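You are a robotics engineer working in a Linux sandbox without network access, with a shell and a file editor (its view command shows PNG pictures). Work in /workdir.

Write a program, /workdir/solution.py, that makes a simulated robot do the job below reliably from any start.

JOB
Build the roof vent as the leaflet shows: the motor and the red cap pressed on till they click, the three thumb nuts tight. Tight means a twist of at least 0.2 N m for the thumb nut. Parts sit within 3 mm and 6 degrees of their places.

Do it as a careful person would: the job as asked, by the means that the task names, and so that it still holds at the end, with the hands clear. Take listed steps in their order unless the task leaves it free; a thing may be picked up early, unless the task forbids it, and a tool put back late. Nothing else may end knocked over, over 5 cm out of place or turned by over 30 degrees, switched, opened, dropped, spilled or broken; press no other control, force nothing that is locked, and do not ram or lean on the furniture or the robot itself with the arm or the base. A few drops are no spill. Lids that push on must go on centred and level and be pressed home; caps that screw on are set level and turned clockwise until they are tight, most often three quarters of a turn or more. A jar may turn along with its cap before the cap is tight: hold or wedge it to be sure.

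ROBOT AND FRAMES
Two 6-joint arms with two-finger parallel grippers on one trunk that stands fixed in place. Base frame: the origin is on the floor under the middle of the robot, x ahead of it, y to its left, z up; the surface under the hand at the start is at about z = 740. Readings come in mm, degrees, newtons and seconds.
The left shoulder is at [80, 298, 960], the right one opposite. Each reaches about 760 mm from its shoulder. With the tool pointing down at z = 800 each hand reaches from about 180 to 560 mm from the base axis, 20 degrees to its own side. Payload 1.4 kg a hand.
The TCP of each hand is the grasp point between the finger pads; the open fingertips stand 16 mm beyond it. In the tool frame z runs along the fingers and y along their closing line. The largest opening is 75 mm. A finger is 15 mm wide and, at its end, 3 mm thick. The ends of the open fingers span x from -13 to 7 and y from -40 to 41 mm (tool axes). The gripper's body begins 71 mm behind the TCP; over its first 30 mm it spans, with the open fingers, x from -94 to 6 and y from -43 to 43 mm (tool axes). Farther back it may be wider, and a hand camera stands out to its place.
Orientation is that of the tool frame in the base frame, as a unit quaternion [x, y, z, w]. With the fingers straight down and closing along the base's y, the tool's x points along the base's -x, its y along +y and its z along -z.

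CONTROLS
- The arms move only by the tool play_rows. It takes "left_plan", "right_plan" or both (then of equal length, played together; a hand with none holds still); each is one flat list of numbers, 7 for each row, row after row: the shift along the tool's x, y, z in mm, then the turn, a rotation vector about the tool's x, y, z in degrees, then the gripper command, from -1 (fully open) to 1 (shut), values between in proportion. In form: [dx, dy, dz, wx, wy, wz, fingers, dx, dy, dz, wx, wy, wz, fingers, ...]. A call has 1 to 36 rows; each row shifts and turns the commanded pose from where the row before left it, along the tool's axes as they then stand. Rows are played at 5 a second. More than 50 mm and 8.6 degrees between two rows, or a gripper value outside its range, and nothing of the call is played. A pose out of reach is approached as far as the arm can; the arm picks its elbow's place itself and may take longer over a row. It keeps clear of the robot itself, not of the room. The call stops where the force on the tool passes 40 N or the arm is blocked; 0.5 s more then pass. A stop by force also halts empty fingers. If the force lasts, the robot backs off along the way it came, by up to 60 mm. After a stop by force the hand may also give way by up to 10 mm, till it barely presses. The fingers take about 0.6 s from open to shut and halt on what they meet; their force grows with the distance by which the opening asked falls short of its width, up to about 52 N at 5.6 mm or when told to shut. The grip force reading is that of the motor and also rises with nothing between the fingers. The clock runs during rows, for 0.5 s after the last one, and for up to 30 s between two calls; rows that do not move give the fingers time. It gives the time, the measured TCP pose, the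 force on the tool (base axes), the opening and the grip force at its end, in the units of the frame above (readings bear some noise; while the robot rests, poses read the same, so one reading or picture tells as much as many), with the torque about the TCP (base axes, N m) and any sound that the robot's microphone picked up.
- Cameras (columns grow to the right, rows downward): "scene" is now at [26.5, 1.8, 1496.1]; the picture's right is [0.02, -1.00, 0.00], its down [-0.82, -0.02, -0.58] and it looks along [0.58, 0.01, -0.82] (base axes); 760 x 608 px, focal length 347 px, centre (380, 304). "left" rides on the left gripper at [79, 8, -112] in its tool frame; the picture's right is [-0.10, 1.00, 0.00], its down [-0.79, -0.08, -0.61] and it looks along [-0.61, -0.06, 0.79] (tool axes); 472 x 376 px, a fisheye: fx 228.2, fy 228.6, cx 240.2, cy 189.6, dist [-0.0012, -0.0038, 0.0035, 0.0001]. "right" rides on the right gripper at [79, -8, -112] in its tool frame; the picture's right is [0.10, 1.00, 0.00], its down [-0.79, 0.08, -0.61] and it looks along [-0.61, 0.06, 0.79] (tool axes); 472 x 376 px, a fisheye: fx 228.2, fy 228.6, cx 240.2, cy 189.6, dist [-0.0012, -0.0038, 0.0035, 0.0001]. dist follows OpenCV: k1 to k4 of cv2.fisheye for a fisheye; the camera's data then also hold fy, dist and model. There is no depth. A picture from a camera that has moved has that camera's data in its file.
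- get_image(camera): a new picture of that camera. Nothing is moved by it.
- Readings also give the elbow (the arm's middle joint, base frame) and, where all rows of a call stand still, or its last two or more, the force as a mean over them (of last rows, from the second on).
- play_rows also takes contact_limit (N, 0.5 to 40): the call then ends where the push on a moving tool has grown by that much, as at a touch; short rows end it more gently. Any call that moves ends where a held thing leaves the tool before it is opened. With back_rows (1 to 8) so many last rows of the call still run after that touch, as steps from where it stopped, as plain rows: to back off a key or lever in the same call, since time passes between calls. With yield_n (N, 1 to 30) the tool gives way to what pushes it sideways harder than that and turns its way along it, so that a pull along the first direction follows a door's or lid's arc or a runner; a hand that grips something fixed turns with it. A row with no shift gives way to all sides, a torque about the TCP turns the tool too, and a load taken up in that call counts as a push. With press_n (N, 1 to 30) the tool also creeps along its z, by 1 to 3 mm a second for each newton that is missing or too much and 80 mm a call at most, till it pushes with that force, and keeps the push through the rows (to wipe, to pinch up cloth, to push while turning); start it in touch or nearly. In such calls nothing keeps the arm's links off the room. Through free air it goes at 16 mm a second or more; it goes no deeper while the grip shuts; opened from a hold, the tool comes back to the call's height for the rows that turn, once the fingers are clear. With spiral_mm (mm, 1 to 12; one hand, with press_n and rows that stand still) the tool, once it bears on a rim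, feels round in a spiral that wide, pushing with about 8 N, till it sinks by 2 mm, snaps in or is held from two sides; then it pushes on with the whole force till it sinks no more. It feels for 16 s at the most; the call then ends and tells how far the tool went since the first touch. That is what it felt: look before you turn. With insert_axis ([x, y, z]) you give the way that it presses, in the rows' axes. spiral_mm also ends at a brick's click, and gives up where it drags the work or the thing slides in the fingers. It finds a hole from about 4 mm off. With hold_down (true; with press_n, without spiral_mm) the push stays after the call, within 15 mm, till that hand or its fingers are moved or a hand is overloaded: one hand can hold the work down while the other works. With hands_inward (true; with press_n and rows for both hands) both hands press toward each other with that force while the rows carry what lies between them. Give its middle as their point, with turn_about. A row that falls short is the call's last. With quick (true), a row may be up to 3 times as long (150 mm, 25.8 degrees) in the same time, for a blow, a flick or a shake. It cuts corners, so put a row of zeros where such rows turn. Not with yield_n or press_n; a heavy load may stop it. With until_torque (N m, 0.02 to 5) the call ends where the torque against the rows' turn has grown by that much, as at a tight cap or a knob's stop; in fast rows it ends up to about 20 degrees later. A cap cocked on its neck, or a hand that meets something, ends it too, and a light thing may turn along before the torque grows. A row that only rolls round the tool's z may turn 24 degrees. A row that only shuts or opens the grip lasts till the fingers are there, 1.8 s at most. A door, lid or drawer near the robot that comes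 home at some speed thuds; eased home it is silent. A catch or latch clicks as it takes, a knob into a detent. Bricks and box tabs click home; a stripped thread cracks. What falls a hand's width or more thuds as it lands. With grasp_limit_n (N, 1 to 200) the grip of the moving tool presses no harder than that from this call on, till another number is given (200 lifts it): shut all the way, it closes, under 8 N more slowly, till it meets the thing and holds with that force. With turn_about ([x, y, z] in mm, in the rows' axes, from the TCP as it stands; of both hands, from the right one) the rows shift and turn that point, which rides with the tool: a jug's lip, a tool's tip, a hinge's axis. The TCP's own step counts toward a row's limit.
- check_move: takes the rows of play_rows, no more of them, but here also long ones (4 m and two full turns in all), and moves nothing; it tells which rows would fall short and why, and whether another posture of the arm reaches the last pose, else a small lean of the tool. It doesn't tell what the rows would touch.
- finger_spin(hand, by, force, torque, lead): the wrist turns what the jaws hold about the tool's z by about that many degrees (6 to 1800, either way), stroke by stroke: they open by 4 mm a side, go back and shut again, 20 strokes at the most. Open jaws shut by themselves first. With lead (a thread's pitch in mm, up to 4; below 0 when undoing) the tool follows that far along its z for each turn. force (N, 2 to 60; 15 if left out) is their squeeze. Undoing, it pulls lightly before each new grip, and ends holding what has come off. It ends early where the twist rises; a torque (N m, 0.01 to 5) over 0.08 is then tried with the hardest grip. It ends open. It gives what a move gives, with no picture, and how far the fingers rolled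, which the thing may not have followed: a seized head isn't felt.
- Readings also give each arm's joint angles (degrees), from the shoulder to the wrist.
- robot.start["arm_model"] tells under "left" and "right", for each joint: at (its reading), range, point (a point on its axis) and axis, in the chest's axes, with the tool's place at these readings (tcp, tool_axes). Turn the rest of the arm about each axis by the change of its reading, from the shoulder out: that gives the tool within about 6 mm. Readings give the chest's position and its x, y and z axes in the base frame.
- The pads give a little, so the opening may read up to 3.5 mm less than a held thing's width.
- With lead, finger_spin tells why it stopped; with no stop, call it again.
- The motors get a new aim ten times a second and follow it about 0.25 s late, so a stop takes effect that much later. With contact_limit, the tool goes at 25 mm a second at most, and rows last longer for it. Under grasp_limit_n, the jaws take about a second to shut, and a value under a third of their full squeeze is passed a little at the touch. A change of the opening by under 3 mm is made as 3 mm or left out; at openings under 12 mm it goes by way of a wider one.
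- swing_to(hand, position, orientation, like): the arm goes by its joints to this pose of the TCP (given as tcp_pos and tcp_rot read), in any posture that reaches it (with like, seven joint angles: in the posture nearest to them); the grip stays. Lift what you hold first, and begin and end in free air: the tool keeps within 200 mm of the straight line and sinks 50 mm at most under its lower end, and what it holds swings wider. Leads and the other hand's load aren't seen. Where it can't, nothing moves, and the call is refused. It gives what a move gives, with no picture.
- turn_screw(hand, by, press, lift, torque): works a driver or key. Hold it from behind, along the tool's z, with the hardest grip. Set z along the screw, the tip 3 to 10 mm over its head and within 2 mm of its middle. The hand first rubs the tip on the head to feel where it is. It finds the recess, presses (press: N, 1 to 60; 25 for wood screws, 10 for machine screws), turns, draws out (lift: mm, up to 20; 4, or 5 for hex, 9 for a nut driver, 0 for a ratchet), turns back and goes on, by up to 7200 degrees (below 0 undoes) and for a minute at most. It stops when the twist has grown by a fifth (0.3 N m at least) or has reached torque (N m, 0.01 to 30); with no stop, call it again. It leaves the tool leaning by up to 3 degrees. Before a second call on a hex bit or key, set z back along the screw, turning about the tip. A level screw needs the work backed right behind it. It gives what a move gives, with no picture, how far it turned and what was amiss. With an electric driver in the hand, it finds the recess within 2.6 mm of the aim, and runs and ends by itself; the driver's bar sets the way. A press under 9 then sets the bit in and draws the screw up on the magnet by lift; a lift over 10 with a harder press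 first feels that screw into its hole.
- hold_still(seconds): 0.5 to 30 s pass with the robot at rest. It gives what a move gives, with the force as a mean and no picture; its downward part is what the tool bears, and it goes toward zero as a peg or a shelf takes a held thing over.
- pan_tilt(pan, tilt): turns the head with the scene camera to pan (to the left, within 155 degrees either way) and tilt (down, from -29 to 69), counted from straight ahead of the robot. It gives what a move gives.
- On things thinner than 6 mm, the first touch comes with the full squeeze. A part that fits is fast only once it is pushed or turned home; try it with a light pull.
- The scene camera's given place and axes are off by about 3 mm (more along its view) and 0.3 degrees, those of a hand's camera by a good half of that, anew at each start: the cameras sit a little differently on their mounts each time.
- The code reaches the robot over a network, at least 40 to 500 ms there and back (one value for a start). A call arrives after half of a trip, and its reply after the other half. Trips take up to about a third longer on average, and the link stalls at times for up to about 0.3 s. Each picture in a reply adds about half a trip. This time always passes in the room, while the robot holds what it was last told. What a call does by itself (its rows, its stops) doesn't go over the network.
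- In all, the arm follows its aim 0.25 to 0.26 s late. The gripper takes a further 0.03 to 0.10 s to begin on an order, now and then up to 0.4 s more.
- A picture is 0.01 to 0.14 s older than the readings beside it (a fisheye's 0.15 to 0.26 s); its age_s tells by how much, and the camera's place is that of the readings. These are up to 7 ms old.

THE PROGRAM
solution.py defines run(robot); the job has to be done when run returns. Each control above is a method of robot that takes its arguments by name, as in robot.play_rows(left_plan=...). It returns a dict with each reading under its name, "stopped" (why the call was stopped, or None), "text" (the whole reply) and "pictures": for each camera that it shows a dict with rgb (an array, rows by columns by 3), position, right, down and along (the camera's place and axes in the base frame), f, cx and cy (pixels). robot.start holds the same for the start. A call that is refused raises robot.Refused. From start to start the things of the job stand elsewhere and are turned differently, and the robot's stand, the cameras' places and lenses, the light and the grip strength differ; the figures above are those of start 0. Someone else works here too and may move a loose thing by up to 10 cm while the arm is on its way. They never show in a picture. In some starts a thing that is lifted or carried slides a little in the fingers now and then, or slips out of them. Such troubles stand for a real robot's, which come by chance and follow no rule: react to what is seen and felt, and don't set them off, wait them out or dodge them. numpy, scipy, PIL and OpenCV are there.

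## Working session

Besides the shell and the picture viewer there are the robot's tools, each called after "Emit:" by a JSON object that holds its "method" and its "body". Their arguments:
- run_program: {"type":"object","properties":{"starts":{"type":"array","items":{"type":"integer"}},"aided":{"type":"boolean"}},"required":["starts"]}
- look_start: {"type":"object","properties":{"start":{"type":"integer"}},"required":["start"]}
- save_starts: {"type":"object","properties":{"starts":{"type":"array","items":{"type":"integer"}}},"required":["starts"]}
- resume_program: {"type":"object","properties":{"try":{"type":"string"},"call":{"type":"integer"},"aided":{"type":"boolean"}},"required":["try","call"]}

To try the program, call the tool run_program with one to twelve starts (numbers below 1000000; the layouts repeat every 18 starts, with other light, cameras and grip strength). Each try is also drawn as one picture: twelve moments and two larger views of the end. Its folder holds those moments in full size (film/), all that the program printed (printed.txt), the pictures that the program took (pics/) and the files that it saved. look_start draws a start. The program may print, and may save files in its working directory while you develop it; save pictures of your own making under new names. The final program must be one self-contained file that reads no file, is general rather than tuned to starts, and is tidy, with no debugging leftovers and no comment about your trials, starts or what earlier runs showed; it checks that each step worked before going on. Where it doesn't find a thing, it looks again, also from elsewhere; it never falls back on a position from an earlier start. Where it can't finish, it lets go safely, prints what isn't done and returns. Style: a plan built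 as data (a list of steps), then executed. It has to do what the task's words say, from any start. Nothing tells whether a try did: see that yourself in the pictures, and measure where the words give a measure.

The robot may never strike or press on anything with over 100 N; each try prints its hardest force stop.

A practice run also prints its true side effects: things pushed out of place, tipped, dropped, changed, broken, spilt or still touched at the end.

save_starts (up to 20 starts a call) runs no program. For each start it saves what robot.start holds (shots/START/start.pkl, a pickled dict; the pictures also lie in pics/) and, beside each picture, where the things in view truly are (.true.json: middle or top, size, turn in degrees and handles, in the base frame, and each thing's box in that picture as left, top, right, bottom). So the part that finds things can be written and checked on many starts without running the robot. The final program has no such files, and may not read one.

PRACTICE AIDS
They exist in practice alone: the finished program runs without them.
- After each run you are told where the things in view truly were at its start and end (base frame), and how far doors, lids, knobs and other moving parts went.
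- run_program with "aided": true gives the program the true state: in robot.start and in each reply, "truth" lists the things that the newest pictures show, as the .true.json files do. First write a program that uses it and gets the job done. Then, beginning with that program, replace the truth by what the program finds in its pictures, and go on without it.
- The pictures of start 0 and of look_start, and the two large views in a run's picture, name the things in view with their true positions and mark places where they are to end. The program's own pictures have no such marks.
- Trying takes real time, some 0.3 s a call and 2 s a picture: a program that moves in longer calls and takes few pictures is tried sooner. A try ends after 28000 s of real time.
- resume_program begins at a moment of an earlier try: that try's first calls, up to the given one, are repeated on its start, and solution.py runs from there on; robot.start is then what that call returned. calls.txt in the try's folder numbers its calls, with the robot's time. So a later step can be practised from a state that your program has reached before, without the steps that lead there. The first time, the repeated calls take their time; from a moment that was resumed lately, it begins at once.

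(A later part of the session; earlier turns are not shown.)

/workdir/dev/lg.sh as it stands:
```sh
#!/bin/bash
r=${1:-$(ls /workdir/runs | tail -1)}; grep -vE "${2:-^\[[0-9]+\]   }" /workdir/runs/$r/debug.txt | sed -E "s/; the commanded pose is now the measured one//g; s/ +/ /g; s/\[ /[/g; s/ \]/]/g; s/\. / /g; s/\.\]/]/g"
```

Emit:
{"method": "run_program", "body": {"starts": [112,113,114,115,116,117,118,119,120,121,122,123], "aided": true}}

```text
start 112: the program ran to its end; ended at 1561 s after 719 calls; force stops 0; side effects: none; picture: runs/025_start112/film.png
truly, at the start (base frame, mm): fan wheel middle [561.0, 177.0, 752.0], turned -113.0 degrees; fly screen middle [577.0, 393.0, 764.0], turned -59.0 degrees; vent dome middle [548.0, -306.0, 768.0], turned -63.0 degrees; spacer sleeve middle [441.0, 291.0, 777.0], turned -91.0 degrees; spacer sleeve middle [440.0, 241.0, 777.0], turned -91.0 degrees; spacer sleeve middle [439.0, 191.0, 777.0], turned -91.0 degrees; fan motor middle [438.0, 343.0, 786.0], turned -91.0 degrees; shaft cap middle [382.0, 344.0, 761.0], turned -91.0 degrees; thumb nut middle [385.0, 292.0, 759.0], turned -91.0 degrees; thumb nut middle [384.0, 242.0, 759.0], turned -91.0 degrees; thumb nut middle [383.0, 192.0, 759.0], turned -91.0 degrees; parts board middle [413.0, 266.0, 752.0], turned -91.0 degrees
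truly, at the end (base frame, mm): fly screen middle [580.0, 2.0, 820.0], turned -107.0 degrees; vent dome middle [579.0, 0.0, 854.0], turned -90.0 degrees; spacer sleeve middle [540.0, -67.0, 821.0], turned -127.0 degrees; thumb nut middle [541.0, -66.0, 857.0], turned -152.0 degrees; thumb nut middle [540.0, 67.0, 857.0], turned -126.0 degrees; thumb nut middle [656.0, 0.0, 857.0], turned -121.0 degrees; parts board middle [411.0, 266.0, 752.0], turned -91.0 degrees
nut 0: the left arm cannot reach there; trying again
The roof vent is built.

start 113: the program ran to its end; ended at 1056 s after 676 calls; force stops 0; side effects: none; picture: runs/025_start113/film.png
truly, at the start (base frame, mm): fan wheel middle [701.0, 193.0, 752.0], turned -115.0 degrees; fly screen middle [713.0, 383.0, 764.0], turned -51.0 degrees; vent dome middle [513.0, -255.0, 768.0], turned -111.0 degrees; spacer sleeve middle [438.0, 264.0, 777.0], turned -61.0 degrees; spacer sleeve middle [463.0, 221.0, 777.0], turned -61.0 degrees; spacer sleeve middle [487.0, 177.0, 777.0], turned -61.0 degrees; fan motor middle [409.0, 308.0, 786.0], turned -61.0 degrees; shaft cap middle [361.0, 280.0, 761.0], turned -61.0 degrees; thumb nut middle [389.0, 237.0, 759.0], turned -61.0 degrees; thumb nut middle [414.0, 193.0, 759.0], turned -61.0 degrees; thumb nut middle [438.0, 150.0, 759.0], turned -61.0 degrees; parts board middle [426.0, 229.0, 752.0], turned -61.0 degrees
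truly, at the end (base frame, mm): fan wheel middle [579.0, 0.0, 814.0], turned -138.0 degrees; fly screen middle [580.0, 1.0, 820.0], turned -96.0 degrees; vent dome middle [513.0, -255.0, 768.0], turned -115.0 degrees; spacer sleeve middle [540.0, -67.0, 821.0], turned -94.0 degrees; spacer sleeve middle [541.0, 67.0, 821.0], turned -82.0 degrees; spacer sleeve middle [656.0, -1.0, 821.0], turned -97.0 degrees; shaft cap middle [579.0, 0.0, 835.0], turned -123.0 degrees; thumb nut middle [388.0, 237.0, 759.0], turned -61.0 degrees; thumb nut middle [413.0, 193.0, 759.0], turned -60.0 degrees; thumb nut middle [438.0, 150.0, 759.0], turned -60.0 degrees; parts board middle [425.0, 229.0, 752.0], turned -61.0 degrees
dome: the dome does not go in; trying again
dome: the dome does not go in; trying again
dome: the dome does not go in; trying again
Stopped: the dome does not go in. Not done: dome, nut 0, nut 1, nut 2.

start 114: the program ran to its end; ended at 106 s after 36 calls; force stops 1, the hardest at 40 N; side effects: vent motor is still touched; picture: runs/025_start114/film.png
truly, at the start (base frame, mm): fan wheel middle [659.0, 207.0, 752.0], turned -86.0 degrees; fly screen middle [685.0, 367.0, 764.0], turned -58.0 degrees; vent dome middle [514.0, -282.0, 768.0], turned -113.0 degrees; spacer sleeve middle [538.0, 280.0, 777.0], turned -92.0 degrees; spacer sleeve middle [536.0, 230.0, 777.0], turned -92.0 degrees; spacer sleeve middle [534.0, 180.0, 777.0], turned -92.0 degrees; fan motor middle [536.0, 332.0, 786.0], turned -92.0 degrees; shaft cap middle [480.0, 334.0, 761.0], turned -92.0 degrees; thumb nut middle [482.0, 282.0, 759.0], turned -92.0 degrees; thumb nut middle [480.0, 232.0, 759.0], turned -92.0 degrees; thumb nut middle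 [478.0, 182.0, 759.0], turned -92.0 degrees
truly, at the end (base frame, mm): fan wheel middle [659.0, 207.0, 752.0], turned -86.0 degrees; fly screen middle [685.0, 367.0, 764.0], turned -58.0 degrees; vent dome middle [514.0, -282.0, 768.0], turned -113.0 degrees; spacer sleeve middle [539.0, 279.0, 777.0], turned -93.0 degrees; spacer sleeve middle [536.0, 229.0, 777.0], turned -93.0 degrees; spacer sleeve middle [534.0, 179.0, 777.0], turned -93.0 degrees; fan motor middle [456.0, 309.0, 767.0], turned -101.0 degrees; thumb nut middle [482.0, 282.0, 759.0], turned -93.0 degrees; thumb nut middle [480.0, 232.0, 759.0], turned -93.0 degrees; thumb nut middle [478.0, 182.0, 759.0], turned -93.0 degrees; parts board middle [509.0, 256.0, 752.0], turned -93.0 degrees
motor: the left arm was stopped (stopped in row 2 (left hand): the arm was blocked; the commanded pose is now the measured one); trying again
motor: the left arm cannot reach there; trying again
motor: the left arm cannot reach there; trying again
Stopped: the left arm cannot reach there. Not done: motor, wheel, cap, screen, sleeve 0, sleeve 1, sleeve 2, dome, nut 0, nut 1, nut 2.

start 115: the program ran to its end; ended at 1207 s after 946 calls; force stops 0; side effects: none; picture: runs/025_start115/film.png
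truly, at the start (base frame, mm): fan wheel middle [621.0, 217.0, 752.0], turned -107.0 degrees; fly screen middle [705.0, 368.0, 764.0], turned -102.0 degrees; vent dome middle [506.0, -245.0, 768.0], turned -79.0 degrees; spacer sleeve middle [444.0, 258.0, 777.0], turned -116.0 degrees; spacer sleeve middle [423.0, 213.0, 777.0], turned -116.0 degrees; spacer sleeve middle [401.0, 167.0, 777.0], turned -116.0 degrees; fan motor middle [463.0, 306.0, 786.0], turned -116.0 degrees; shaft cap middle [413.0, 330.0, 761.0], turned -116.0 degrees; thumb nut middle [394.0, 282.0, 759.0], turned -116.0 degrees; thumb nut middle [372.0, 237.0, 759.0], turned -116.0 degrees; thumb nut middle [350.0, 192.0, 759.0], turned -116.0 degrees; parts board middle [408.0, 247.0, 752.0], turned -116.0 degrees
truly, at the end (base frame, mm): fan wheel middle [580.0, 0.0, 814.0], turned -141.0 degrees; fly screen middle [579.0, 1.0, 820.0], turned -146.0 degrees; vent dome middle [511.0, -242.0, 768.0], turned -80.0 degrees; spacer sleeve middle [541.0, -67.0, 821.0], turned -147.0 degrees; spacer sleeve middle [540.0, 67.0, 821.0], turned -164.0 degrees; spacer sleeve middle [656.0, 0.0, 821.0], turned -123.0 degrees; shaft cap middle [579.0, 0.0, 835.0], turned -147.0 degrees; thumb nut middle [394.0, 282.0, 759.0], turned -116.0 degrees; thumb nut middle [372.0, 237.0, 759.0], turned -116.0 degrees; thumb nut middle [351.0, 192.0, 759.0], turned -116.0 degrees; parts board middle [408.0, 247.0, 752.0], turned -116.0 degrees
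dome: the dome does not go in; trying again
dome: the dome does not go in; trying again
dome: the dome does not go in; trying again
Stopped: the dome does not go in. Not done: dome, nut 0, nut 1, nut 2.

start 116: the program ran to its end; ended at 806 s after 515 calls; force stops 0; side effects: none; picture: runs/025_start116/film.png
truly, at the start (base frame, mm): fan wheel middle [668.0, 184.0, 752.0], turned -87.0 degrees; fly screen middle [702.0, 356.0, 764.0], turned -77.0 degrees; vent dome middle [533.0, -285.0, 768.0], turned -109.0 degrees; spacer sleeve middle [536.0, 294.0, 777.0], turned -99.0 degrees; spacer sleeve middle [528.0, 245.0, 777.0], turned -99.0 degrees; spacer sleeve middle [521.0, 195.0, 777.0], turned -99.0 degrees; fan motor middle [540.0, 346.0, 786.0], turned -99.0 degrees; shaft cap middle [485.0, 355.0, 761.0], turned -99.0 degrees; thumb nut middle [481.0, 303.0, 759.0], turned -99.0 degrees; thumb nut middle [473.0, 253.0, 759.0], turned -99.0 degrees; thumb nut middle [466.0, 204.0, 759.0], turned -99.0 degrees
truly, at the end (base frame, mm): fan wheel middle [579.0, 1.0, 814.0], turned -130.0 degrees; fly screen middle [580.0, 2.0, 820.0], turned -108.0 degrees; vent dome middle [538.0, -286.0, 768.0], turned -108.0 degrees; spacer sleeve middle [540.0, -67.0, 821.0], turned -150.0 degrees; spacer sleeve middle [541.0, 67.0, 821.0], turned -153.0 degrees; spacer sleeve middle [656.0, 0.0, 821.0], turned -107.0 degrees; shaft cap middle [579.0, 0.0, 835.0], turned -137.0 degrees; thumb nut middle [480.0, 302.0, 759.0], turned -99.0 degrees; thumb nut middle [472.0, 253.0, 759.0], turned -99.0 degrees; thumb nut middle [464.0, 204.0, 759.0], turned -99.0 degrees; parts board middle [504.0, 273.0, 752.0], turned -99.0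 degrees
dome: the right arm cannot reach there; trying again
dome: the right arm was stopped (out of reach); trying again
dome: the right arm cannot reach there; trying again
Stopped: the dome does not go in. Not done: dome, nut 0, nut 1, nut 2.

start 117: the program ran to its end; ended at 785 s after 412 calls; force stops 0; side effects: none; picture: runs/025_start117/film.png
truly, at the start (base frame, mm): fan wheel middle [615.0, 181.0, 752.0], turned -80.0 degrees; fly screen middle [641.0, 380.0, 764.0], turned -76.0 degrees; vent dome middle [454.0, -272.0, 768.0], turned -104.0 degrees; spacer sleeve middle [456.0, 311.0, 777.0], turned -80.0 degrees; spacer sleeve middle [465.0, 262.0, 777.0], turned -80.0 degrees; spacer sleeve middle [474.0, 212.0, 777.0], turned -80.0 degrees; fan motor middle [443.0, 361.0, 786.0], turned -80.0 degrees; shaft cap middle [388.0, 352.0, 761.0], turned -80.0 degrees; thumb nut middle [401.0, 301.0, 759.0], turned -80.0 degrees; thumb nut middle [410.0, 252.0, 759.0], turned -80.0 degrees; thumb nut middle [419.0, 203.0, 759.0], turned -80.0 degrees; parts board middle [433.0, 281.0, 752.0], turned -80.0 degrees
truly, at the end (base frame, mm): fan wheel middle [579.0, 1.0, 814.0], turned -121.0 degrees; fly screen middle [580.0, 2.0, 820.0], turned -112.0 degrees; vent dome middle [463.0, -265.0, 768.0], turned -104.0 degrees; spacer sleeve middle [541.0, -67.0, 821.0], turned -118.0 degrees; spacer sleeve middle [541.0, 67.0, 821.0], turned -147.0 degrees; spacer sleeve middle [656.0, 0.0, 821.0], turned -95.0 degrees; shaft cap middle [579.0, 0.0, 835.0], turned -141.0 degrees; thumb nut middle [401.0, 301.0, 759.0], turned -80.0 degrees; thumb nut middle [410.0, 252.0, 759.0], turned -80.0 degrees; thumb nut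 middle [419.0, 203.0, 759.0], turned -80.0 degrees; parts board middle [433.0, 281.0, 752.0], turned -80.0 degrees
dome: the dome does not go in; trying again
dome: the right arm cannot reach there; trying again
dome: the right arm cannot reach there; trying again
Stopped: the right arm cannot reach there. Not done: dome, nut 0, nut 1, nut 2.

start 118: the program ran to its end; ended at 568 s after 277 calls; force stops 0; side effects: none; picture: runs/025_start118/film.png
truly, at the start (base frame, mm): fan wheel middle [728.0, 182.0, 752.0], turned -97.0 degrees; fly screen middle [751.0, 363.0, 764.0], turned -102.0 degrees; vent dome middle [588.0, -280.0, 768.0], turned -109.0 degrees; spacer sleeve middle [486.0, 291.0, 777.0], turned -111.0 degrees; spacer sleeve middle [468.0, 245.0, 777.0], turned -111.0 degrees; spacer sleeve middle [450.0, 198.0, 777.0], turned -111.0 degrees; fan motor middle [501.0, 341.0, 786.0], turned -111.0 degrees; shaft cap middle [449.0, 361.0, 761.0], turned -111.0 degrees; thumb nut middle [434.0, 311.0, 759.0], turned -111.0 degrees; thumb nut middle [416.0, 265.0, 759.0], turned -111.0 degrees; thumb nut middle [398.0, 218.0, 759.0], turned -111.0 degrees; parts board middle [451.0, 278.0, 752.0], turned -111.0 degrees
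truly, at the end (base frame, mm): fan wheel middle [579.0, 1.0, 814.0], turned -92.0 degrees; fly screen middle [580.0, 0.0, 820.0], turned -149.0 degrees; vent dome middle [588.0, -280.0, 768.0], turned -109.0 degrees; spacer sleeve middle [540.0, -67.0, 821.0], turned -147.0 degrees; spacer sleeve middle [541.0, 66.0, 821.0], turned -170.0 degrees; spacer sleeve middle [656.0, 0.0, 821.0], turned -126.0 degrees; fan motor middle [579.0, 0.0, 796.0], turned 164.0 degrees; shaft cap middle [579.0, 0.0, 835.0], turned -149.0 degrees; thumb nut middle [434.0, 312.0, 759.0], turned -111.0 degrees; thumb nut middle [416.0, 265.0, 759.0], turned -111.0 degrees; thumb nut middle [398.0, 218.0, 759.0], turned -111.0 degrees; parts board middle [451.0, 278.0, 752.0], turned -111.0 degrees
sleeve 2: the left arm cannot reach there; trying again
sleeve 2: the sleeve is not where it was; trying again
sleeve 2: the sleeve is not where it was; trying again
Stopped: the sleeve is not where it was. Not done: sleeve 2, dome, nut 0, nut 1, nut 2.

start 119: the program ran to its end; ended at 660 s after 367 calls; force stops 0; side effects: none; picture: runs/025_start119/film.png
truly, at the start (base frame, mm): fan wheel middle [641.0, 197.0, 752.0], turned -88.0 degrees; fly screen middle [728.0, 356.0, 764.0], turned -77.0 degrees; vent dome middle [555.0, -261.0, 768.0], turned -63.0 degrees; spacer sleeve middle [460.0, 270.0, 777.0], turned -111.0 degrees; spacer sleeve middle [442.0, 223.0, 777.0], turned -111.0 degrees; spacer sleeve middle [424.0, 177.0, 777.0], turned -111.0 degrees; fan motor middle [475.0, 320.0, 786.0], turned -111.0 degrees; shaft cap middle [423.0, 340.0, 761.0], turned -111.0 degrees; thumb nut middle [408.0, 290.0, 759.0], turned -111.0 degrees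; thumb nut middle [390.0, 244.0, 759.0], turned -111.0 degrees; thumb nut middle [371.0, 197.0, 759.0], turned -111.0 degrees; parts board middle [425.0, 257.0, 752.0], turned -111.0 degrees
truly, at the end (base frame, mm): fly screen middle [580.0, 2.0, 820.0], turned -135.0 degrees; vent dome middle [579.0, 0.0, 854.0], turned -90.0 degrees; spacer sleeve middle [541.0, -67.0, 821.0], turned -157.0 degrees; thumb nut middle [407.0, 291.0, 759.0], turned -111.0 degrees; thumb nut middle [389.0, 244.0, 759.0], turned -111.0 degrees; thumb nut middle [370.0, 198.0, 759.0], turned -111.0 degrees; parts board middle [424.0, 258.0, 752.0], turned -111.0 degrees
nut 0: the left arm cannot reach there; trying again
nut 0: the left arm cannot reach there; trying again
nut 0: the left arm cannot reach there; trying again
Stopped: the left arm cannot reach there. Not done: nut 0, nut 1, nut 2.

start 120: the program ran to its end; ended at 1198 s after 688 calls; force stops 0; side effects: none; picture: runs/025_start120/film.png
truly, at the start (base frame, mm): fan wheel middle [552.0, 223.0, 752.0], turned -102.0 degrees; fly screen middle [785.0, 353.0, 764.0], turned -78.0 degrees; vent dome middle [549.0, -275.0, 768.0], turned -60.0 degrees; spacer sleeve middle [425.0, 289.0, 777.0], turned -79.0 degrees; spacer sleeve middle [435.0, 240.0, 777.0], turned -79.0 degrees; spacer sleeve middle [445.0, 190.0, 777.0], turned -79.0 degrees; fan motor middle [411.0, 339.0, 786.0], turned -79.0 degrees; shaft cap middle [356.0, 328.0, 761.0], turned -79.0 degrees; thumb nut middle [370.0, 278.0, 759.0], turned -79.0 degrees; thumb nut middle [380.0, 229.0, 759.0], turned -79.0 degrees; thumb nut middle [390.0, 180.0, 759.0], turned -79.0 degrees; parts board middle [402.0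, 259.0, 752.0], turned -79.0 degrees
truly, at the end (base frame, mm): fan wheel middle [579.0, 0.0, 814.0], turned -127.0 degrees; fly screen middle [579.0, 2.0, 820.0], turned -161.0 degrees; vent dome middle [551.0, -273.0, 768.0], turned -54.0 degrees; spacer sleeve middle [541.0, -67.0, 821.0], turned -112.0 degrees; spacer sleeve middle [540.0, 66.0, 821.0], turned -145.0 degrees; spacer sleeve middle [656.0, 1.0, 821.0], turned -110.0 degrees; fan motor middle [579.0, 0.0, 796.0], turned -116.0 degrees; shaft cap middle [579.0, 0.0, 835.0], turned -80.0 degrees; thumb nut middle [369.0, 278.0, 759.0], turned -78.0 degrees; thumb nut middle [379.0, 229.0, 759.0], turned -78.0 degrees; thumb nut middle [389.0, 180.0, 759.0], turned -78.0 degrees; parts board middle [401.0, 259.0, 752.0], turned -78.0 degrees
dome: the dome does not go in; trying again
dome: the dome does not go in; trying again
dome: the dome does not go in; trying again
Stopped: the dome does not go in. Not done: dome, nut 0, nut 1, nut 2.

start 121: the program ran to its end; ended at 664 s after 367 calls; force stops 0; side effects: none; picture: runs/025_start121/film.png
truly, at the start (base frame, mm): fan wheel middle [620.0, 295.0, 752.0], turned -83.0 degrees; fly screen middle [707.0, 477.0, 764.0], turned -94.0 degrees; vent dome middle [538.0, -199.0, 768.0], turned -68.0 degrees; spacer sleeve middle [436.0, 270.0, 777.0], turned -125.0 degrees; spacer sleeve middle [407.0, 229.0, 777.0], turned -125.0 degrees; spacer sleeve middle [378.0, 188.0, 777.0], turned -125.0 degrees; fan motor middle [462.0, 315.0, 786.0], turned -125.0 degrees; shaft cap middle [416.0, 347.0, 761.0], turned -125.0 degrees; thumb nut middle [390.0, 302.0, 759.0], turned -125.0 degrees; thumb nut middle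 [361.0, 261.0, 759.0], turned -125.0 degrees; thumb nut middle [332.0, 220.0, 759.0], turned -125.0 degrees; parts board middle [398.0, 265.0, 752.0], turned -125.0 degrees
truly, at the end (base frame, mm): fan wheel middle [579.0, 101.0, 814.0], turned -98.0 degrees; fly screen middle [579.0, 101.0, 820.0], turned -164.0 degrees; vent dome middle [540.0, -197.0, 768.0], turned -69.0 degrees; spacer sleeve middle [541.0, 34.0, 821.0], turned -160.0 degrees; spacer sleeve middle [541.0, 167.0, 821.0], turned -175.0 degrees; spacer sleeve middle [656.0, 100.0, 821.0], turned -120.0 degrees; shaft cap middle [579.0, 100.0, 835.0], turned -153.0 degrees; thumb nut middle [389.0, 302.0, 759.0], turned -125.0 degrees; thumb nut middle [360.0, 261.0, 759.0], turned -125.0 degrees; thumb nut middle [332.0, 220.0, 759.0], turned -125.0 degrees; parts board middle [398.0, 265.0, 752.0], turned -125.0 degrees
dome: the right arm was stopped (out of reach); trying again
dome: the right arm cannot reach there; trying again
dome: the right arm cannot reach there; trying again
Stopped: the right arm cannot reach there. Not done: dome, nut 0, nut 1, nut 2.

start 122: the program ran to its end; ended at 610 s after 337 calls; force stops 0; side effects: none; picture: runs/025_start122/film.png
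truly, at the start (base frame, mm): fan wheel middle [650.0, 228.0, 752.0], turned -102.0 degrees; fly screen middle [686.0, 380.0, 764.0], turned -96.0 degrees; vent dome middle [566.0, -233.0, 768.0], turned -54.0 degrees; spacer sleeve middle [535.0, 301.0, 777.0], turned -98.0 degrees; spacer sleeve middle [529.0, 252.0, 777.0], turned -98.0 degrees; spacer sleeve middle [522.0, 202.0, 777.0], turned -98.0 degrees; fan motor middle [538.0, 353.0, 786.0], turned -98.0 degrees; shaft cap middle [482.0, 361.0, 761.0], turned -98.0 degrees; thumb nut middle [480.0, 309.0, 759.0], turned -98.0 degrees; thumb nut middle [473.0, 259.0, 759.0], turned -98.0 degrees; thumb nut middle [466.0, 210.0, 759.0], turned -98.0 degrees; parts board middle [504.0, 280.0, 752.0], turned -98.0 degrees
truly, at the end (base frame, mm): fly screen middle [580.0, 2.0, 820.0], turned -156.0 degrees; vent dome middle [580.0, 0.0, 854.0], turned -90.0 degrees; spacer sleeve middle [540.0, -66.0, 821.0], turned -123.0 degrees; thumb nut middle [479.0, 309.0, 759.0], turned -98.0 degrees; thumb nut middle [472.0, 259.0, 759.0], turned -98.0 degrees; thumb nut middle [466.0, 210.0, 759.0], turned -95.0 degrees; parts board middle [503.0, 280.0, 752.0], turned -98.0 degrees
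nut 0: the left arm cannot reach there; trying again
nut 0: the left arm cannot reach there; trying again
nut 0: the left arm cannot reach there; trying again
Stopped: the left arm cannot reach there. Not done: nut 0, nut 1, nut 2.

start 123: the program ran to its end; ended at 434 s after 194 calls; force stops 0; side effects: none; picture: runs/025_start123/film.png
truly, at the start (base frame, mm): fan wheel middle [640.0, 209.0, 752.0], turned -101.0 degrees; fly screen middle [662.0, 379.0, 764.0], turned -82.0 degrees; vent dome middle [507.0, -246.0, 768.0], turned -105.0 degrees; spacer sleeve middle [480.0, 305.0, 777.0], turned -75.0 degrees; spacer sleeve middle [493.0, 256.0, 777.0], turned -75.0 degrees; spacer sleeve middle [507.0, 208.0, 777.0], turned -75.0 degrees; fan motor middle [463.0, 354.0, 786.0], turned -75.0 degrees; shaft cap middle [409.0, 339.0, 761.0], turned -75.0 degrees; thumb nut middle [426.0, 290.0, 759.0], turned -75.0 degrees; thumb nut middle [439.0, 242.0, 759.0], turned -75.0 degrees; thumb nut middle [453.0, 193.0, 759.0], turned -75.0 degrees; parts board middle [460.0, 273.0, 752.0], turned -75.0 degrees
truly, at the end (base frame, mm): fan wheel middle [579.0, 1.0, 814.0], turned -98.0 degrees; fly screen middle [579.0, -1.0, 820.0], turned -143.0 degrees; vent dome middle [507.0, -246.0, 768.0], turned -105.0 degrees; spacer sleeve middle [480.0, 305.0, 777.0], turned -75.0 degrees; spacer sleeve middle [493.0, 257.0, 777.0], turned -75.0 degrees; spacer sleeve middle [506.0, 208.0, 777.0], turned -75.0 degrees; shaft cap middle [579.0, 0.0, 835.0], turned -108.0 degrees; thumb nut middle [426.0, 290.0, 759.0], turned -75.0 degrees; thumb nut middle [439.0, 242.0, 759.0], turned -75.0 degrees; thumb nut middle [452.0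, 193.0, 759.0], turned -75.0 degrees; parts board middle [459.0, 273.0, 752.0], turned -75.0 degrees
screen: the fly screen does not show at its seat; trying again
screen: the fly screen is nowhere to be seen; trying again
screen: the fly screen is nowhere to be seen; trying again
Stopped: the fly screen is nowhere to be seen. Not done: screen, sleeve 0, sleeve 1, sleeve 2, dome, nut 0, nut 1, nut 2.
```

```bash
cd /workdir && for s in 112 113 114 115 116 117 118 119 120 121 122 123; do echo "== $s"; grep -E "RECOVER|SLID|SEEN|REFUSED|!!|END" runs/025_start$s/debug.txt | cut -c1-220 | head -14; done
```

```text
== 112
[5] SEEN leaflet [850. -37. 873.] yaw -86.0 tilt 0
[44] !! play_rows None ['heard: snap']
[108] !! play_rows None ['heard: snap']
[126] SLID [-3.  -2.1  2.6] [-0.1  0.  -0.2]
[287] RECOVER nut 0 Trouble('the left arm cannot reach there') ['carry_out', 'install', 'enter', 'align', 'go', 'line', 'path']
[719] END robot t 1561.3 real 3197 cpu 167
== 113
[5] SEEN leaflet [903.   2. 873.] yaw -86.0 tilt 0
[43] !! play_rows None ['heard: snap']
[96] !! play_rows None ['heard: snap']
[375] RECOVER dome Trouble('the dome does not go in') ['carry_out', 'install', 'enter']
[497] RECOVER dome Trouble('the dome does not go in') ['carry_out', 'install', 'enter']
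[556] RECOVER dome Trouble('the dome does not go in') ['carry_out', 'install', 'enter']
[669] SEEN vent dome [ 513. -255.  778.] yaw -116.0 tilt 0
[676] END robot t 1055.7 real 2084 cpu 165
== 114
[5] SEEN leaflet [833.  26. 873.] yaw -89.0 tilt 0
[30] SLID [ 0.5  0.2 -3.5] [ 1.1 -3.8 -0.9]
[32] !! play_rows stopped in row 2 (left hand): the arm was blocked; the commanded pose is now the measured one []
[32] RECOVER motor Trouble('the left arm was stopped (stopped in row 2 (left hand): the arm was blocked; the commanded pose is now the measured one)') ['carry_out', 'install', 'enter', 'align', 'trim', 'pulse', 'play']
[32] RECOVER motor Trouble('the left arm cannot reach there') ['carry_out', 'install', 'present', 'travel', 'route', 'line', 'path']
[32] RECOVER motor Trouble('the left arm cannot reach there') ['carry_out', 'install', 'present', 'travel', 'route', 'line', 'path']
[36] SEEN fan motor [454. 309. 766.] yaw -101.0 tilt 90
[36] !! play_rows stopped in row 23 (left hand): the force on the tool passed its limit at 40 N (the readings are from after the stop); the commanded pose is now the measured one []
[36] END robot t 106.2 real 142 cpu 20
== 115
[5] SEEN leaflet [907. -26. 873.] yaw -85.0 tilt 0
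[49] !! play_rows None ['heard: snap']
[117] !! play_rows None ['heard: snap']
[416] RECOVER dome Trouble('the dome does not go in') ['carry_out', 'install', 'enter']
[583] RECOVER dome Trouble('the dome does not go in') ['carry_out', 'install', 'enter']
[748] RECOVER dome Trouble('the dome does not go in') ['carry_out', 'install', 'enter']
[946] END robot t 1206.9 real 2420 cpu 174
== 116
[5] SEEN leaflet [877.  26. 873.] yaw -98.0 tilt 0
[49] !! play_rows None ['heard: snap']
[140] !! play_rows None ['heard: snap']
[345] SLID [-12.6  -0.2  -8.8] [ 0.3 -4.6 -0.3]
[355] SLID [13.2 -0.3  7.4] [-0.1  4.8  0.1]
[359] RECOVER dome Trouble('the right arm cannot reach there') ['carry_out', 'install', 'enter', 'lift', 'go', 'line', 'path']
[395] !! play_rows None ["right hand out of reach, approached as far as the arm can: row 1 (row 1: the arm can't take that pose from this posture; short by 8.0 mm and 2.0 degrees)"]
[395] RECOVER dome Trouble('the right arm was stopped (out of reach)') ['carry_out', 'install', 'enter', 'align', 'trim', 'pulse', 'play']
[439] RECOVER dome Trouble('the right arm cannot reach there') ['carry_out', 'install', 'enter', 'lift', 'go', 'line', 'path']
[502] SEEN vent dome [ 533. -289.  781.] yaw -109.0 tilt 1
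[515] END robot t 805.8 real 1630 cpu 134
== 117
[5] SEEN leaflet [869. -31. 873.] yaw -105.0 tilt 0
[42] !! play_rows None ['heard: snap']
[95] !! play_rows None ['heard: snap']
[284] RECOVER dome Trouble('the dome does not go in') ['carry_out', 'install', 'enter']
[379] SLID [11.9 -1.3 -2.1] [0.5 0.3 0. ]
[403] RECOVER dome Trouble('the right arm cannot reach there') ['carry_out', 'install', 'enter', 'lift', 'go', 'line', 'path']
[403] RECOVER dome Trouble('the right arm cannot reach there') ['carry_out', 'install', 'present', 'travel', 'route', 'line', 'path']
[406] SEEN vent dome [ 460. -268.  782.] yaw -105.0 tilt 2
[412] END robot t 784.4 real 1581 cpu 120
== 118
[5] SEEN leaflet [906. -31. 873.] yaw -91.0 tilt 0
[42] !! play_rows None ['heard: snap']
[98] !! play_rows None ['heard: snap']
[117] SLID [-1.1  0.1  4.1] [-0.2 -0.4  0.4]
[250] RECOVER sleeve 2 Trouble('the left arm cannot reach there') ['carry_out', 'install', 'release', 'lift', 'go', 'line', 'path']
[253] RECOVER sleeve 2 Lost('the sleeve is not where it was') ['carry_out', 'install', 'fetch', 'spot']
[263] RECOVER sleeve 2 Lost('the sleeve is not where it was') ['carry_out', 'install', 'fetch', 'spot']
[277] END robot t 568.0 real 1011 cpu 89
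== 119
[5] SEEN leaflet [852.  -5. 873.] yaw -87.0 tilt 0
[44] !! play_rows None ['heard: snap']
[100] !! play_rows None ['heard: snap']
[119] SLID [-3.   0.3  3.2] [-0.  -2.6 -0.2]
[352] RECOVER nut 0 Trouble('the left arm cannot reach there') ['carry_out', 'install', 'thread', 'path']
[352] RECOVER nut 0 Trouble('the left arm cannot reach there') ['carry_out', 'install', 'thread', 'path']
[352] RECOVER nut 0 Trouble('the left arm cannot reach there') ['carry_out', 'install', 'thread', 'path']
[355] SEEN thumb nut [368. 195. 769.] yaw -112.0 tilt 7
[367] END robot t 660.4 real 1259 cpu 109
== 120
[5] SEEN leaflet [873.  24. 873.] yaw -76.0 tilt 0
[49] !! play_rows None ['heard: snap']
[104] !! play_rows None ['heard: snap']
[116] SEEN fly screen [781. 354. 767.] yaw -81.0 tilt 2
[340] RECOVER dome Trouble('the dome does not go in') ['carry_out', 'install', 'enter']
[439] RECOVER dome Trouble('the dome does not go in') ['carry_out', 'install', 'enter']
[551] RECOVER dome Trouble('the dome does not go in') ['carry_out', 'install', 'enter']
[676] SEEN vent dome [ 550. -275.  780.] yaw -56.0 tilt 1
[688] END robot t 1197.4 real 2253 cpu 161
== 121
[5] SEEN leaflet [911. 115. 873.] yaw -87.0 tilt 0
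[49] !! play_rows None ['heard: snap']
[105] !! play_rows None ['heard: snap']
[354] !! play_rows None ['right hand out of reach, approached as far as the arm can: row 1 (row 1: the arm is stretched; short by 10.0 mm and 2.0 degrees)']
[354] RECOVER dome Trouble('the right arm was stopped (out of reach)') ['carry_out', 'install', 'enter', 'align', 'trim', 'pulse', 'play']
[354] RECOVER dome Trouble('the right arm cannot reach there') ['carry_out', 'install', 'present', 'travel', 'route', 'line', 'path']
[354] RECOVER dome Trouble('the right arm cannot reach there') ['carry_out', 'install', 'present', 'travel', 'route', 'line', 'path']
[358] SEEN vent dome [ 538. -205.  778.] yaw -69.0 tilt 1
[367] END robot t 663.8 real 1230 cpu 104
== 122
[5] SEEN leaflet [856.   1. 873.] yaw -94.0 tilt 0
[44] !! play_rows None ['heard: snap']
[55] SEEN fan wheel [646. 226. 752.] yaw -95.0 tilt 0
[105] !! play_rows None ['heard: snap']
[328] RECOVER nut 0 Trouble('the left arm cannot reach there') ['carry_out', 'install', 'enter', 'align', 'go', 'line', 'path']
[328] RECOVER nut 0 Trouble('the left arm cannot reach there') ['carry_out', 'install', 'present', 'travel', 'route', 'line', 'path']
[328] RECOVER nut 0 Trouble('the left arm cannot reach there') ['carry_out', 'install', 'present', 'travel', 'route', 'line', 'path']
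[331] SEEN thumb nut [459. 210. 768.] yaw -95.0 tilt 4
[337] END robot t 610.2 real 1110 cpu 97
== 123
[5] SEEN leaflet [838. -17. 873.] yaw -91.0 tilt 0
[47] !! play_rows None ['heard: snap']
[128] !! play_rows None ['heard: snap']
[159] RECOVER screen Lost('the fly screen does not show at its seat') ['carry_out', 'install', 'inspect']
[172] RECOVER screen Lost('the fly screen is nowhere to be seen') ['carry_out', 'recover', 'search', 'find']
[182] RECOVER screen Lost('the fly screen is nowhere to be seen') ['carry_out', 'recover', 'search', 'find']
[194] END robot t 434.2 real 739 cpu 59
```

```bash
cd /workdir && dev/lg.sh 025_start113 '  pulse|  move|  trim' | awk '/STEP dome/{f=1} f' | head -70 | cut -c1-230
```

```text
[212] STEP dome
[212] SNAP dome t 423.4
[212] grips [(17, 37, 1), (23, 37, 1)]
[215] M58 r[-0.3 1.6 0.6][0.2 -0.1 0.2] dome[2 -0.5 0][0 0 0.7] 0.83/127 vent 0.96/150 g2
[215] grips [(29, 37, 1), (34, 37, 1)]
[217] M59 r[-0 0.2 0.6][0.1 -0.1 0.1] dome[0.6 -0.8 0][0 0 0.6] 0.80/158 vent 0.94/104 g2
[219] M60 r[0.6 -0.7 -0.1][-0 -0 -0.1] dome[0.3 1.1 0][0 0 -0.2] 0.60/147 vent 0.91/86 g2
[221] jaws (0, 50, 7) gap 32.9 grip 54.9 F [2 0 0]
[226] M61 l[-0.6 -0.1 0.3][0 -0 -0.1] r[-0 0 -1.3][-0.1 0.1 0] dome[0.6 0.2 0.5][0.3 0.1 -0.1] 0.78/248 vent 0.98/170 g1
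[226] sight foot [-2.9 1.2 107.9] ax [0.01 0.01] F [2 2 -2] gap 32.7 TRUE [577 1 135] y-108 t1 f106
[226] present foot [-2.9 1.2 107.9] ax [0.01 0.01] F [2 2 -2] gap 32.7 
[232] M62 l[-0.1 0.2 0.3][0 -0 0] r[0.7 -0.6 0.1][-0.1 -0.1 -0.1] dome[0.1 -0.1 -0.1][-0.1 0.1 0.2] 0.78/248 vent 0.96/181 g1
[232] sight foot [0.8 -0.6 99] ax [0 0.02] F [-1 0 -2] gap 32.7 TRUE [580 -1 127] y-109 t1 f97
[232] align foot [0.8 -0.6 99] ax [0 0.02] F [-1 0 -2] gap 32.7 
[233] dip[7.2] foot [0.9 -0.4 98.7] ax [0 0.02] F [2 2 0] gap 32.7 
[234] wiggle[] foot [0.6 0.1 96.7] ax [0 0.02] F [-5 -3 2] gap 32.7 
[236] M63 l[-0.2 0.1 0.2][0 0 0] r[1 -0.1 1.9][-0 -0.1 -0.2] dome[-0.1 -0.2 -0][0.1 -0.2 0.1] 0.75/249 vent 0.98/180 g3
[236] sight foot [1.9 -0.2 98.7] ax [0 0.01] F [-5 -3 2] gap 32.7 TRUE [581 0 127] y-109 t1 f97
[247] M64 l[-0.1 0.2 0.1][0 0 0] r[0.4 -0.8 -0.5][-0.1 0 -0.1] dome[-0 0.1 0.1][-0 0 -0] 0.77/249 vent 0.98/179 g1
[247] sight foot [1.8 0.7 99.4] ax [0 0.02] F [3 2 0] gap 32.7 TRUE [581 1 127] y-109 t1 f97
[247] align foot [1.8 0.7 99.4] ax [0 0.02] F [3 2 0] gap 32.7 
[248] dip[7.6] foot [2.1 1 98.7] ax [0 0.02] F [1 0 0] gap 32.7 
[249] wiggle[] foot [2.5 1.3 96.6] ax [0 0.01] F [-5 -3 2] gap 32.7 
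[251] M65 l[-0.1 -0 0.1][0 0 -0] r[0.8 0.4 1.9][0.1 -0.2 -0.1] dome[-0 -0.1 -0][0 -0.1 0.1] 0.76/248 vent 0.97/178 g3
[251] sight foot [3.6 1.7 98.5] ax [0 0.01] F [-5 -3 2] gap 32.7 TRUE [583 2 126] y-109 t0 f98
[255] M66 l[-0 0.1 0.1][0 -0 0] r[-0.1 0.3 -0.3][0 0 0] dome[-0.5 0 0.4][0.2 -0.6 -0.1] 0.75/248 vent 0.98/179 g1
[255] sight foot [2.6 1.6 98.6] ax [-0 0.01] F [-1 0 0] gap 32.7 TRUE [582 2 126] y-109 t0 f98
[255] align foot [2.6 1.6 98.6] ax [-0 0.01] F [-1 0 0] gap 32.7 
[256] dip[6.8] foot [2.4 2.1 98.4] ax [-0 0.01] F [0 -1 -1] gap 32.7 
[257] wiggle[] foot [2.8 3 96] ax [0 0.01] F [-6 -5 2] gap 32.7 
[259] M67 l[-0.3 -0.2 0.1][-0 0 -0.1] r[1 0.1 2.2][0.1 -0.1 -0] dome[0 -0.1 -0.1][-0 -0.2 -0] 0.75/252 vent 0.98/179 g3
[259] sight foot [3.9 3.1 98.4] ax [-0 0.01] F [-6 -5 2] gap 32.7 TRUE [583 3 126] y-109 t0 f98
[270] M68 l[-0.1 0.1 0.1][0 0 0] r[0.5 -0.3 -0.1][-0 -0.1 -0] dome[0 0.1 0.1][-0.3 0 -0.3] 0.76/249 vent 0.97/178 g1
[270] sight foot [1.6 0.6 99.5] ax [0.01 0.02] F [-1 -1 -2] gap 32.7 TRUE [581 1 127] y-109 t1 f97
[280] M69 l[-0.1 0 0.1][0 0 0] r[0.2 0 0.1][0 -0 -0] dome[0 0 -0.1][0.1 0 0.1] 0.75/249 vent 0.98/178 g1
[280] sight foot [1.1 0.7 99.6] ax [0.01 0.02] F [-3 -2 -2] gap 32.7 TRUE [581 1 127] y-109 t1 f97
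[290] M70 l[-0.1 0.1 0.1][0 0 0] r[0 -0.4 -0.4][-0.1 0 -0] dome[-0 -0 0][0 -0 0] 0.75/249 vent 0.98/178 g1
[290] sight foot [0.7 0.6 99.7] ax [0.01 0.02] F [0 0 -1] gap 32.7 TRUE [580 1 127] y-109 t1 f96
[300] M71 l[-0.1 -0 0.2][0 -0 -0] r[0.1 -0 -0.1][0 0 -0] dome[-0 0 0][0.1 -0 0.1] 0.77/249 vent 0.98/178 g1
[300] sight foot [1.4 0.8 99.2] ax [0.01 0.02] F [1 0 0] gap 32.7 TRUE [581 1 127] y-109 t1 f97
[300] align foot [1.4 0.8 99.2] ax [0.01 0.02] F [1 0 0] gap 32.7 
[301] dip[7.4] foot [1.6 1.1 98.8] ax [0.01 0.02] F [1 1 1] gap 32.7 
[302] wiggle[] foot [2 2.7 96.9] ax [0 0.01] F [-3 -2 3] gap 32.7 
[304] M72 l[-0.1 -0 0.1][-0 0 -0] r[0.7 -0 1.7][0 -0.1 -0] dome[-0.1 -0.1 -0][0 -0.1 -0] 0.75/250 vent 0.99/179 g3
[304] sight foot [3 2.6 98.7] ax [0 0.01] F [-3 -2 3] gap 32.7 TRUE [582 3 127] y-109 t1 f97
[315] M73 l[-0.1 0.1 0.1][0 0 0] r[-0.2 0.3 0][-0 0 0.1] dome[-0.4 0 0.4][-0 -0.5 -0.2] 0.76/248 vent 0.98/179 g1
[315] sight foot [0.9 2.5 99.1] ax [0.01 0.01] F [-2 -2 -1] gap 32.7 TRUE [580 3 127] y-109 t1 f97
[325] M74 l[-0.1 0.1 0.2][0 -0 -0] r[0.4 -0.6 -0.1][-0.1 -0 -0.1] dome[-0.1 -0 0.1][-0.1 -0.1 -0.2] 0.72/247 vent 0.98/178 g1
[325] sight foot [2.3 3 99.1] ax [-0 0.01] F [-1 0 -1] gap 32.7 TRUE [582 3 127] y-110 t0 f98
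[335] M75 l[-0.1 0.1 0.2][-0 -0 -0] r[0.3 -0 0][0 -0 -0] dome[0 0.1 0][-0.1 -0 -0.1] 0.78/251 vent 0.98/179 g1
[335] sight foot [1.3 2.8 99.3] ax [0 0.01] F [-3 0 -2] gap 32.7 TRUE [581 3 127] y-110 t0 f98
[345] M76 l[-0.1 0.1 0.1][0 -0 -0] r[0.2 -0.3 -0.1][-0 -0 -0] dome[0.1 -0.1 -0.1][-0.2 0 -0.1] 0.76/250 vent 0.98/178 g1
[345] sight foot [0.9 2.1 99.3] ax [0 0.01] F [-3 -2 -2] gap 32.7 TRUE [580 2 127] y-110 t1 f97
[345] align foot [0.9 2.1 99.3] ax [0 0.01] F [-3 -2 -2] gap 32.7 
[346] dip[7.5] foot [1 2.5 98.9] ax [0 0.01] F [0 0 0] gap 32.7 
[347] wiggle[] foot [1.8 3.7 96.8] ax [0 0.01] F [-2 -2 4] gap 32.7 
[349] M77 l[-0.1 0 0.1][0 0 -0] r[0.9 -0.6 1.8][0 0 -0.1] dome[-0.2 -0.1 -0][0.1 -0.2 -0.2] 0.73/250 vent 0.97/178 g3
[349] sight foot [2.8 3.1 98.6] ax [-0 0.01] F [-2 -2 4] gap 32.7 TRUE [582 3 126] y-110 t0 f98
[360] M78 l[-0 0 0.1][0 -0 -0] r[0 -0.4 -0.2][-0.1 0 -0] dome[0.1 0.1 0.2][-0.2 0.1 0.4] 0.77/249 vent 0.97/180 g1
[360] sight foot [2.7 0.1 99.5] ax [0.01 0.02] F [-2 -1 -1] gap 32.7 TRUE [582 0 127] y-111 t1 f96
[370] M79 l[-0.1 -0 0.1][0 -0 -0] r[0.2 -0.1 0.1][0 -0 -0.1] dome[-0.1 0 -0][0.1 -0 0.1] 0.78/249 vent 0.96/180 g1
[370] sight foot [1.9 -0.5 99.8] ax [0.01 0.03] F [-4 -2 -1] gap 32.7 TRUE [581 0 128] y-110 t2 f96
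[370] align foot [1.9 -0.5 99.8] ax [0.01 0.03] F [-4 -2 -1] gap 32.7 
[371] dip[8] foot [2.5 0.3 99.7] ax [0.01 0.03] F [3 2 3] gap 32.7 
[372] wiggle[] foot [2.1 1.9 97.8] ax [0.01 0.02] F [-2 -2 4] gap 32.7 
[374] M80 l[-0.1 0 0.1][0 0 -0] r[0.4 -0 1.6][-0.1 -0.1 -0.1] dome[0.1 -0.1 -0.1][0 -0.1 0.1] 0.77/250 vent 0.97/180 g3
[374] sight foot [2.7 1.6 99.4] ax [0.01 0.02] F [-2 -2 4] gap 32.7 TRUE [582 2 127] y-110 t1 f96
[375] RECOVER dome Trouble('the dome does not go in') ['carry_out', 'install', 'enter']
[375] SNAP rec375 t 640.5
[379] M81 l[-0.2 0.4 0][0.1 -0 -0] r[-0.6 0.6 -0.8][0 0.1 0.1] dome[-0.3 0.2 0][0.2 -0.2 -0.6] 0.73/235 vent 0.93/176 g1
```

```bash
cd /workdir && cat src/c_parts.py && grep -h "SURVEY.*dome" runs/025_start1*/debug.txt && cat dev/sh.py
```

```text
# ---------------------------------------------------------------- the kit and the hand

HOLDER_TOP, FLANGE, COLLAR_TOP, SHAFT_TOP, STUD_TOP = 32.0, 54.6, 65.2, 97.5, 116.8
STUDS = [77.1 * flat(a) for a in (0, 120, 240)]


def vent_shape():
    """The given base: plinth, flange, collar, motor holder and studs. Its x points to the far stud."""
    vent = Shape().loop(box((-106.4, 106.4), (-106.4, 106.4), (51.2,))[[0, 2, 3, 1]], COOL)
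    vent.loop(ring(99, FLANGE), LIGHT, (-1, -.4)).loop(ring(99, FLANGE), LIGHT, (0, 1)).loop(ring(54.7, COLLAR_TOP), DARK)
    vent.loop(ring(21.4, HOLDER_TOP), LIGHT, (-1, .3)).loop(ring(15.8, HOLDER_TOP), DARK)
    vent.tube(55.7, 0, 64.9).tube(57.7, 40, 64.7).tube(98, 40, 54).tube(17, 0, 31.5).tube(20.3, 0, 31.5)
    for k in range(4):
        vent.solid(box((70, 105.4), (-105.4, 105.4), (0, 50.9)) @ rot_z(90 * k))
    for stud in STUDS:
        vent.lathe([(2.7, FLANGE), (2.7, STUD_TOP - .8), (1.9, STUD_TOP)], ANY, stud[:2])
    return vent


def motor_shape():
    motor = Shape().lathe([(14.8, 0), (15.8, 1), (15.8, 42.7), (14.3, 44.2)], STEEL).lathe([(6, 44), (6, 46.2)], GOLD)
    motor.lathe([(2.5, 45.4), (2.5, 82.2), (1.7, 83)], ANY)
    return motor.loop(ring(15.8, 16), ANY, (.4, 1), 0).loop(ring(15.8, 34.5), ANY, (.4, 1), 0)


def wheel_shape():
    wheel = Shape().lathe([(14.8, 0), (14.8, 22.8)], BLUE).loop(ring(14.8, 22.8), LIGHT, (0, 1)).loop(ring(2.8, 22.8), DARK)
    blade = np.vstack([box((14,), (-4.5, 4.5), (-.7, .7)), box((48.2,), (-15.3, 15.3), (-.7, .7))]) @ rot([-22.8, 0, 0]) + 5.8 * UP
    for k in range(7):
        wheel.solid(blade @ rot_z(k * 360 / 7), BLUE)
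    return wheel


def cap_shape():
    return Shape(gloss=14).lathe([(9.15, 0), (9.15, 12.3), (7.6, 15), (4, 16.9), (.5, 17.4)], RED)


def screen_shape():
    screen = Shape().loop(ring(61.8, 47.5), DARK, (-1, -.2)).loop(ring(61.8, 0), DARK, (.25, 1))
    return screen.loop(ring(59, 0), LIGHT, (-1, -.3)).loop(ring(59, 47.5), LIGHT, (.3, 1)).tube(60.5, 0, 47.5)


def sleeve_shape():
    return Shape().lathe([(6.7, 0), (6.7, 48.7)], GREY).loop(ring(3.1, 48.7), DARK)


def dome_shape():
    dome = Shape().lathe([(105, 0), (105, 4.3), (95.9, 22.4), (77, 23.7), (25, 32)], WHITE)
    dome.lathe([(16.1, 31), (16.1, 53.8), (14.6, 55.3)], WHITE)
    for stud in STUDS:
        dome.loop(ring(3.2, 23.7, stud[:2]), DARK, on=0)
    return dome


def nut_shape():
    nut = Shape(gloss=13).lathe([(13.3, 4.8), (13.3, 13.3), (12.7, 14)], GOLD)
    return nut.lathe([(7.6, 0), (7.6, 5.5)], GOLD).loop(ring(2.9, 14), DARK)


@dataclass(eq=False)
class Kind:
    """A kind of thing. Its frame has its origin in the middle of its foot and z along its axis."""
    name: str
    shape: Shape
    radius: float
    height: float
    period: float = 0       # the range of turns in which it is looked for (0: it is round)
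    width: float = 0        # between the jaws
    grip: float = 0         # height of the TCP over its foot
    ahead: float = 0        # how far the pinched spot lies ahead of the TCP
    aside: float = 0        # how far its axis lies beside the jaws
    squeeze: float = 40     # N
    weight: float = 0       # N
    clarity: float = 1      # how well its edges show, beside those of a plain thing

    def pinched(self, gap):
        """Whether shut jaws with this gap hold it."""
        return max(self.width - 4.5, .6) < gap < self.width + 2.5


VENT = Kind('vent base', vent_shape(), 150, STUD_TOP, 48, clarity=.8)
BOARD = Kind('parts board', Shape().solid(box((-102.7, 102.7), (-51.5, 51.5), (2, 12.1)), ANY), 115, 12, 360, clarity=.5)
MOTOR = Kind('motor', motor_shape(), 16, 83, width=32, grip=42, ahead=2, squeeze=50, weight=1.3, clarity=.5)
WHEEL = Kind('fan wheel', wheel_shape(), 50, 23, 360 / 7, width=29.6, grip=27, ahead=4, clarity=.6)
CAP = Kind('red cap', cap_shape(), 9, 17.4, width=18, grip=18.5, ahead=4)
SCREEN = Kind('fly screen', screen_shape(), 62, 47.5, width=3, grip=42, aside=60.4)
SLEEVE = Kind('sleeve', sleeve_shape(), 6.7, 48.7, width=13.4, grip=44)
DOME = Kind('dome', dome_shape(), 105, 55.3, 120, width=32.2, grip=52, ahead=2, squeeze=50, weight=1.3)
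NUT = Kind('thumb nut', nut_shape(), 13.5, 14, width=26.5, grip=20, ahead=4)

# What the parts board holds, and where on it.
ON_BOARD = {'motor': (MOTOR, (-77, 24, 4)), 'cap': (CAP, (-77, -32, 12)),
            **{f'sleeve {k}': (SLEEVE, (75 - 50 * k, 28, 12)) for k in range(3)},
            **{f'nut {k}': (NUT, (75 - 50 * k, -28, 12)) for k in range(3)}}
ON_TABLE = {'wheel': WHEEL, 'screen': SCREEN, 'dome': DOME}


def finger_shape(side):
    tip = [(6, 0, 16), (-2, 0, 16), (6, 2.6, 16), (-2, 2.6, 16), (6, 0, -30), (-42, 0, -30), (6, 13, -30), (-42, 5, -30)]
    root = [(7.5, -1, -25), (-40, -1, -25), (7.5, 16, -25), (-40, 8, -25), *box((7.5, -94), (-1, 28), (-70,))]
    return Shape().solid(np.array(tip) * [1, side, 1], DARK).solid(np.array(root) * [1, side, 1])


FINGERS = {side: finger_shape(side) for side in (1, -1)}
PALM = Shape().solid(box((-94, 6), (-43, 43), (-101, -68))).solid(box((-74, -14), (-30, 30), (-220, -100)))
FINGER_POINTS = {side: shape.cloud(6) for side, shape in FINGERS.items()}
BODY_POINTS = np.vstack([PALM.cloud(12), Shape().solid(box((74, 103), (-22, 22), (-138, -108))).cloud(8),
                         Shape().solid(box((-14, 80), (-14, 14), (-160, -128))).cloud(10)])


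def hand_points(gap):
    """Points all over a hand and its camera, in the tool's axes."""
    return np.vstack([BODY_POINTS] + [points + [0, side * gap / 2, 0] for side, points in FINGER_POINTS.items()])


[4] SURVEY dome [ 550. -304.  740.] 14 0.70
[4] SURVEY dome [ 516. -257.  740.] -6 0.85
[4] SURVEY dome [ 518. -295.  740.] -12 0.82
[4] SURVEY dome [ 511. -245.  740.] 28 0.87
[4] SURVEY dome [ 540. -289.  740.] 2 0.86
[4] SURVEY dome [ 460. -274.  740.] 32 0.85
[4] SURVEY dome [ 590. -287.  740.] 36 0.82
[4] SURVEY dome [ 561. -261.  740.] 32 0.50
[4] SURVEY dome [ 546. -278.  740.] 8 0.80
[4] SURVEY dome [ 533. -201.  740.] 12 0.77
[4] SURVEY dome [ 565. -235.  740.] 36 0.74
[4] SURVEY dome [ 509. -245.  740.] 48 0.87
import sys,cv2,numpy as np
sys.path.insert(0,'/workdir/dev');from util import *
run=sys.argv[1];k=float(sys.argv[2]);ims=[]
for i in sys.argv[3:]:
    im=cv2.imread(f'/workdir/runs/{run}/m{int(i):03d}.jpg')[...,::-1]
    for j in range(0,im.shape[1],720): ims.append(cv2.putText(up(im[:,j:j+720],k),i,(5,25),0,.8,(255,255,0),2))
save('a',tile(ims,int(1950//(720*k))))
```

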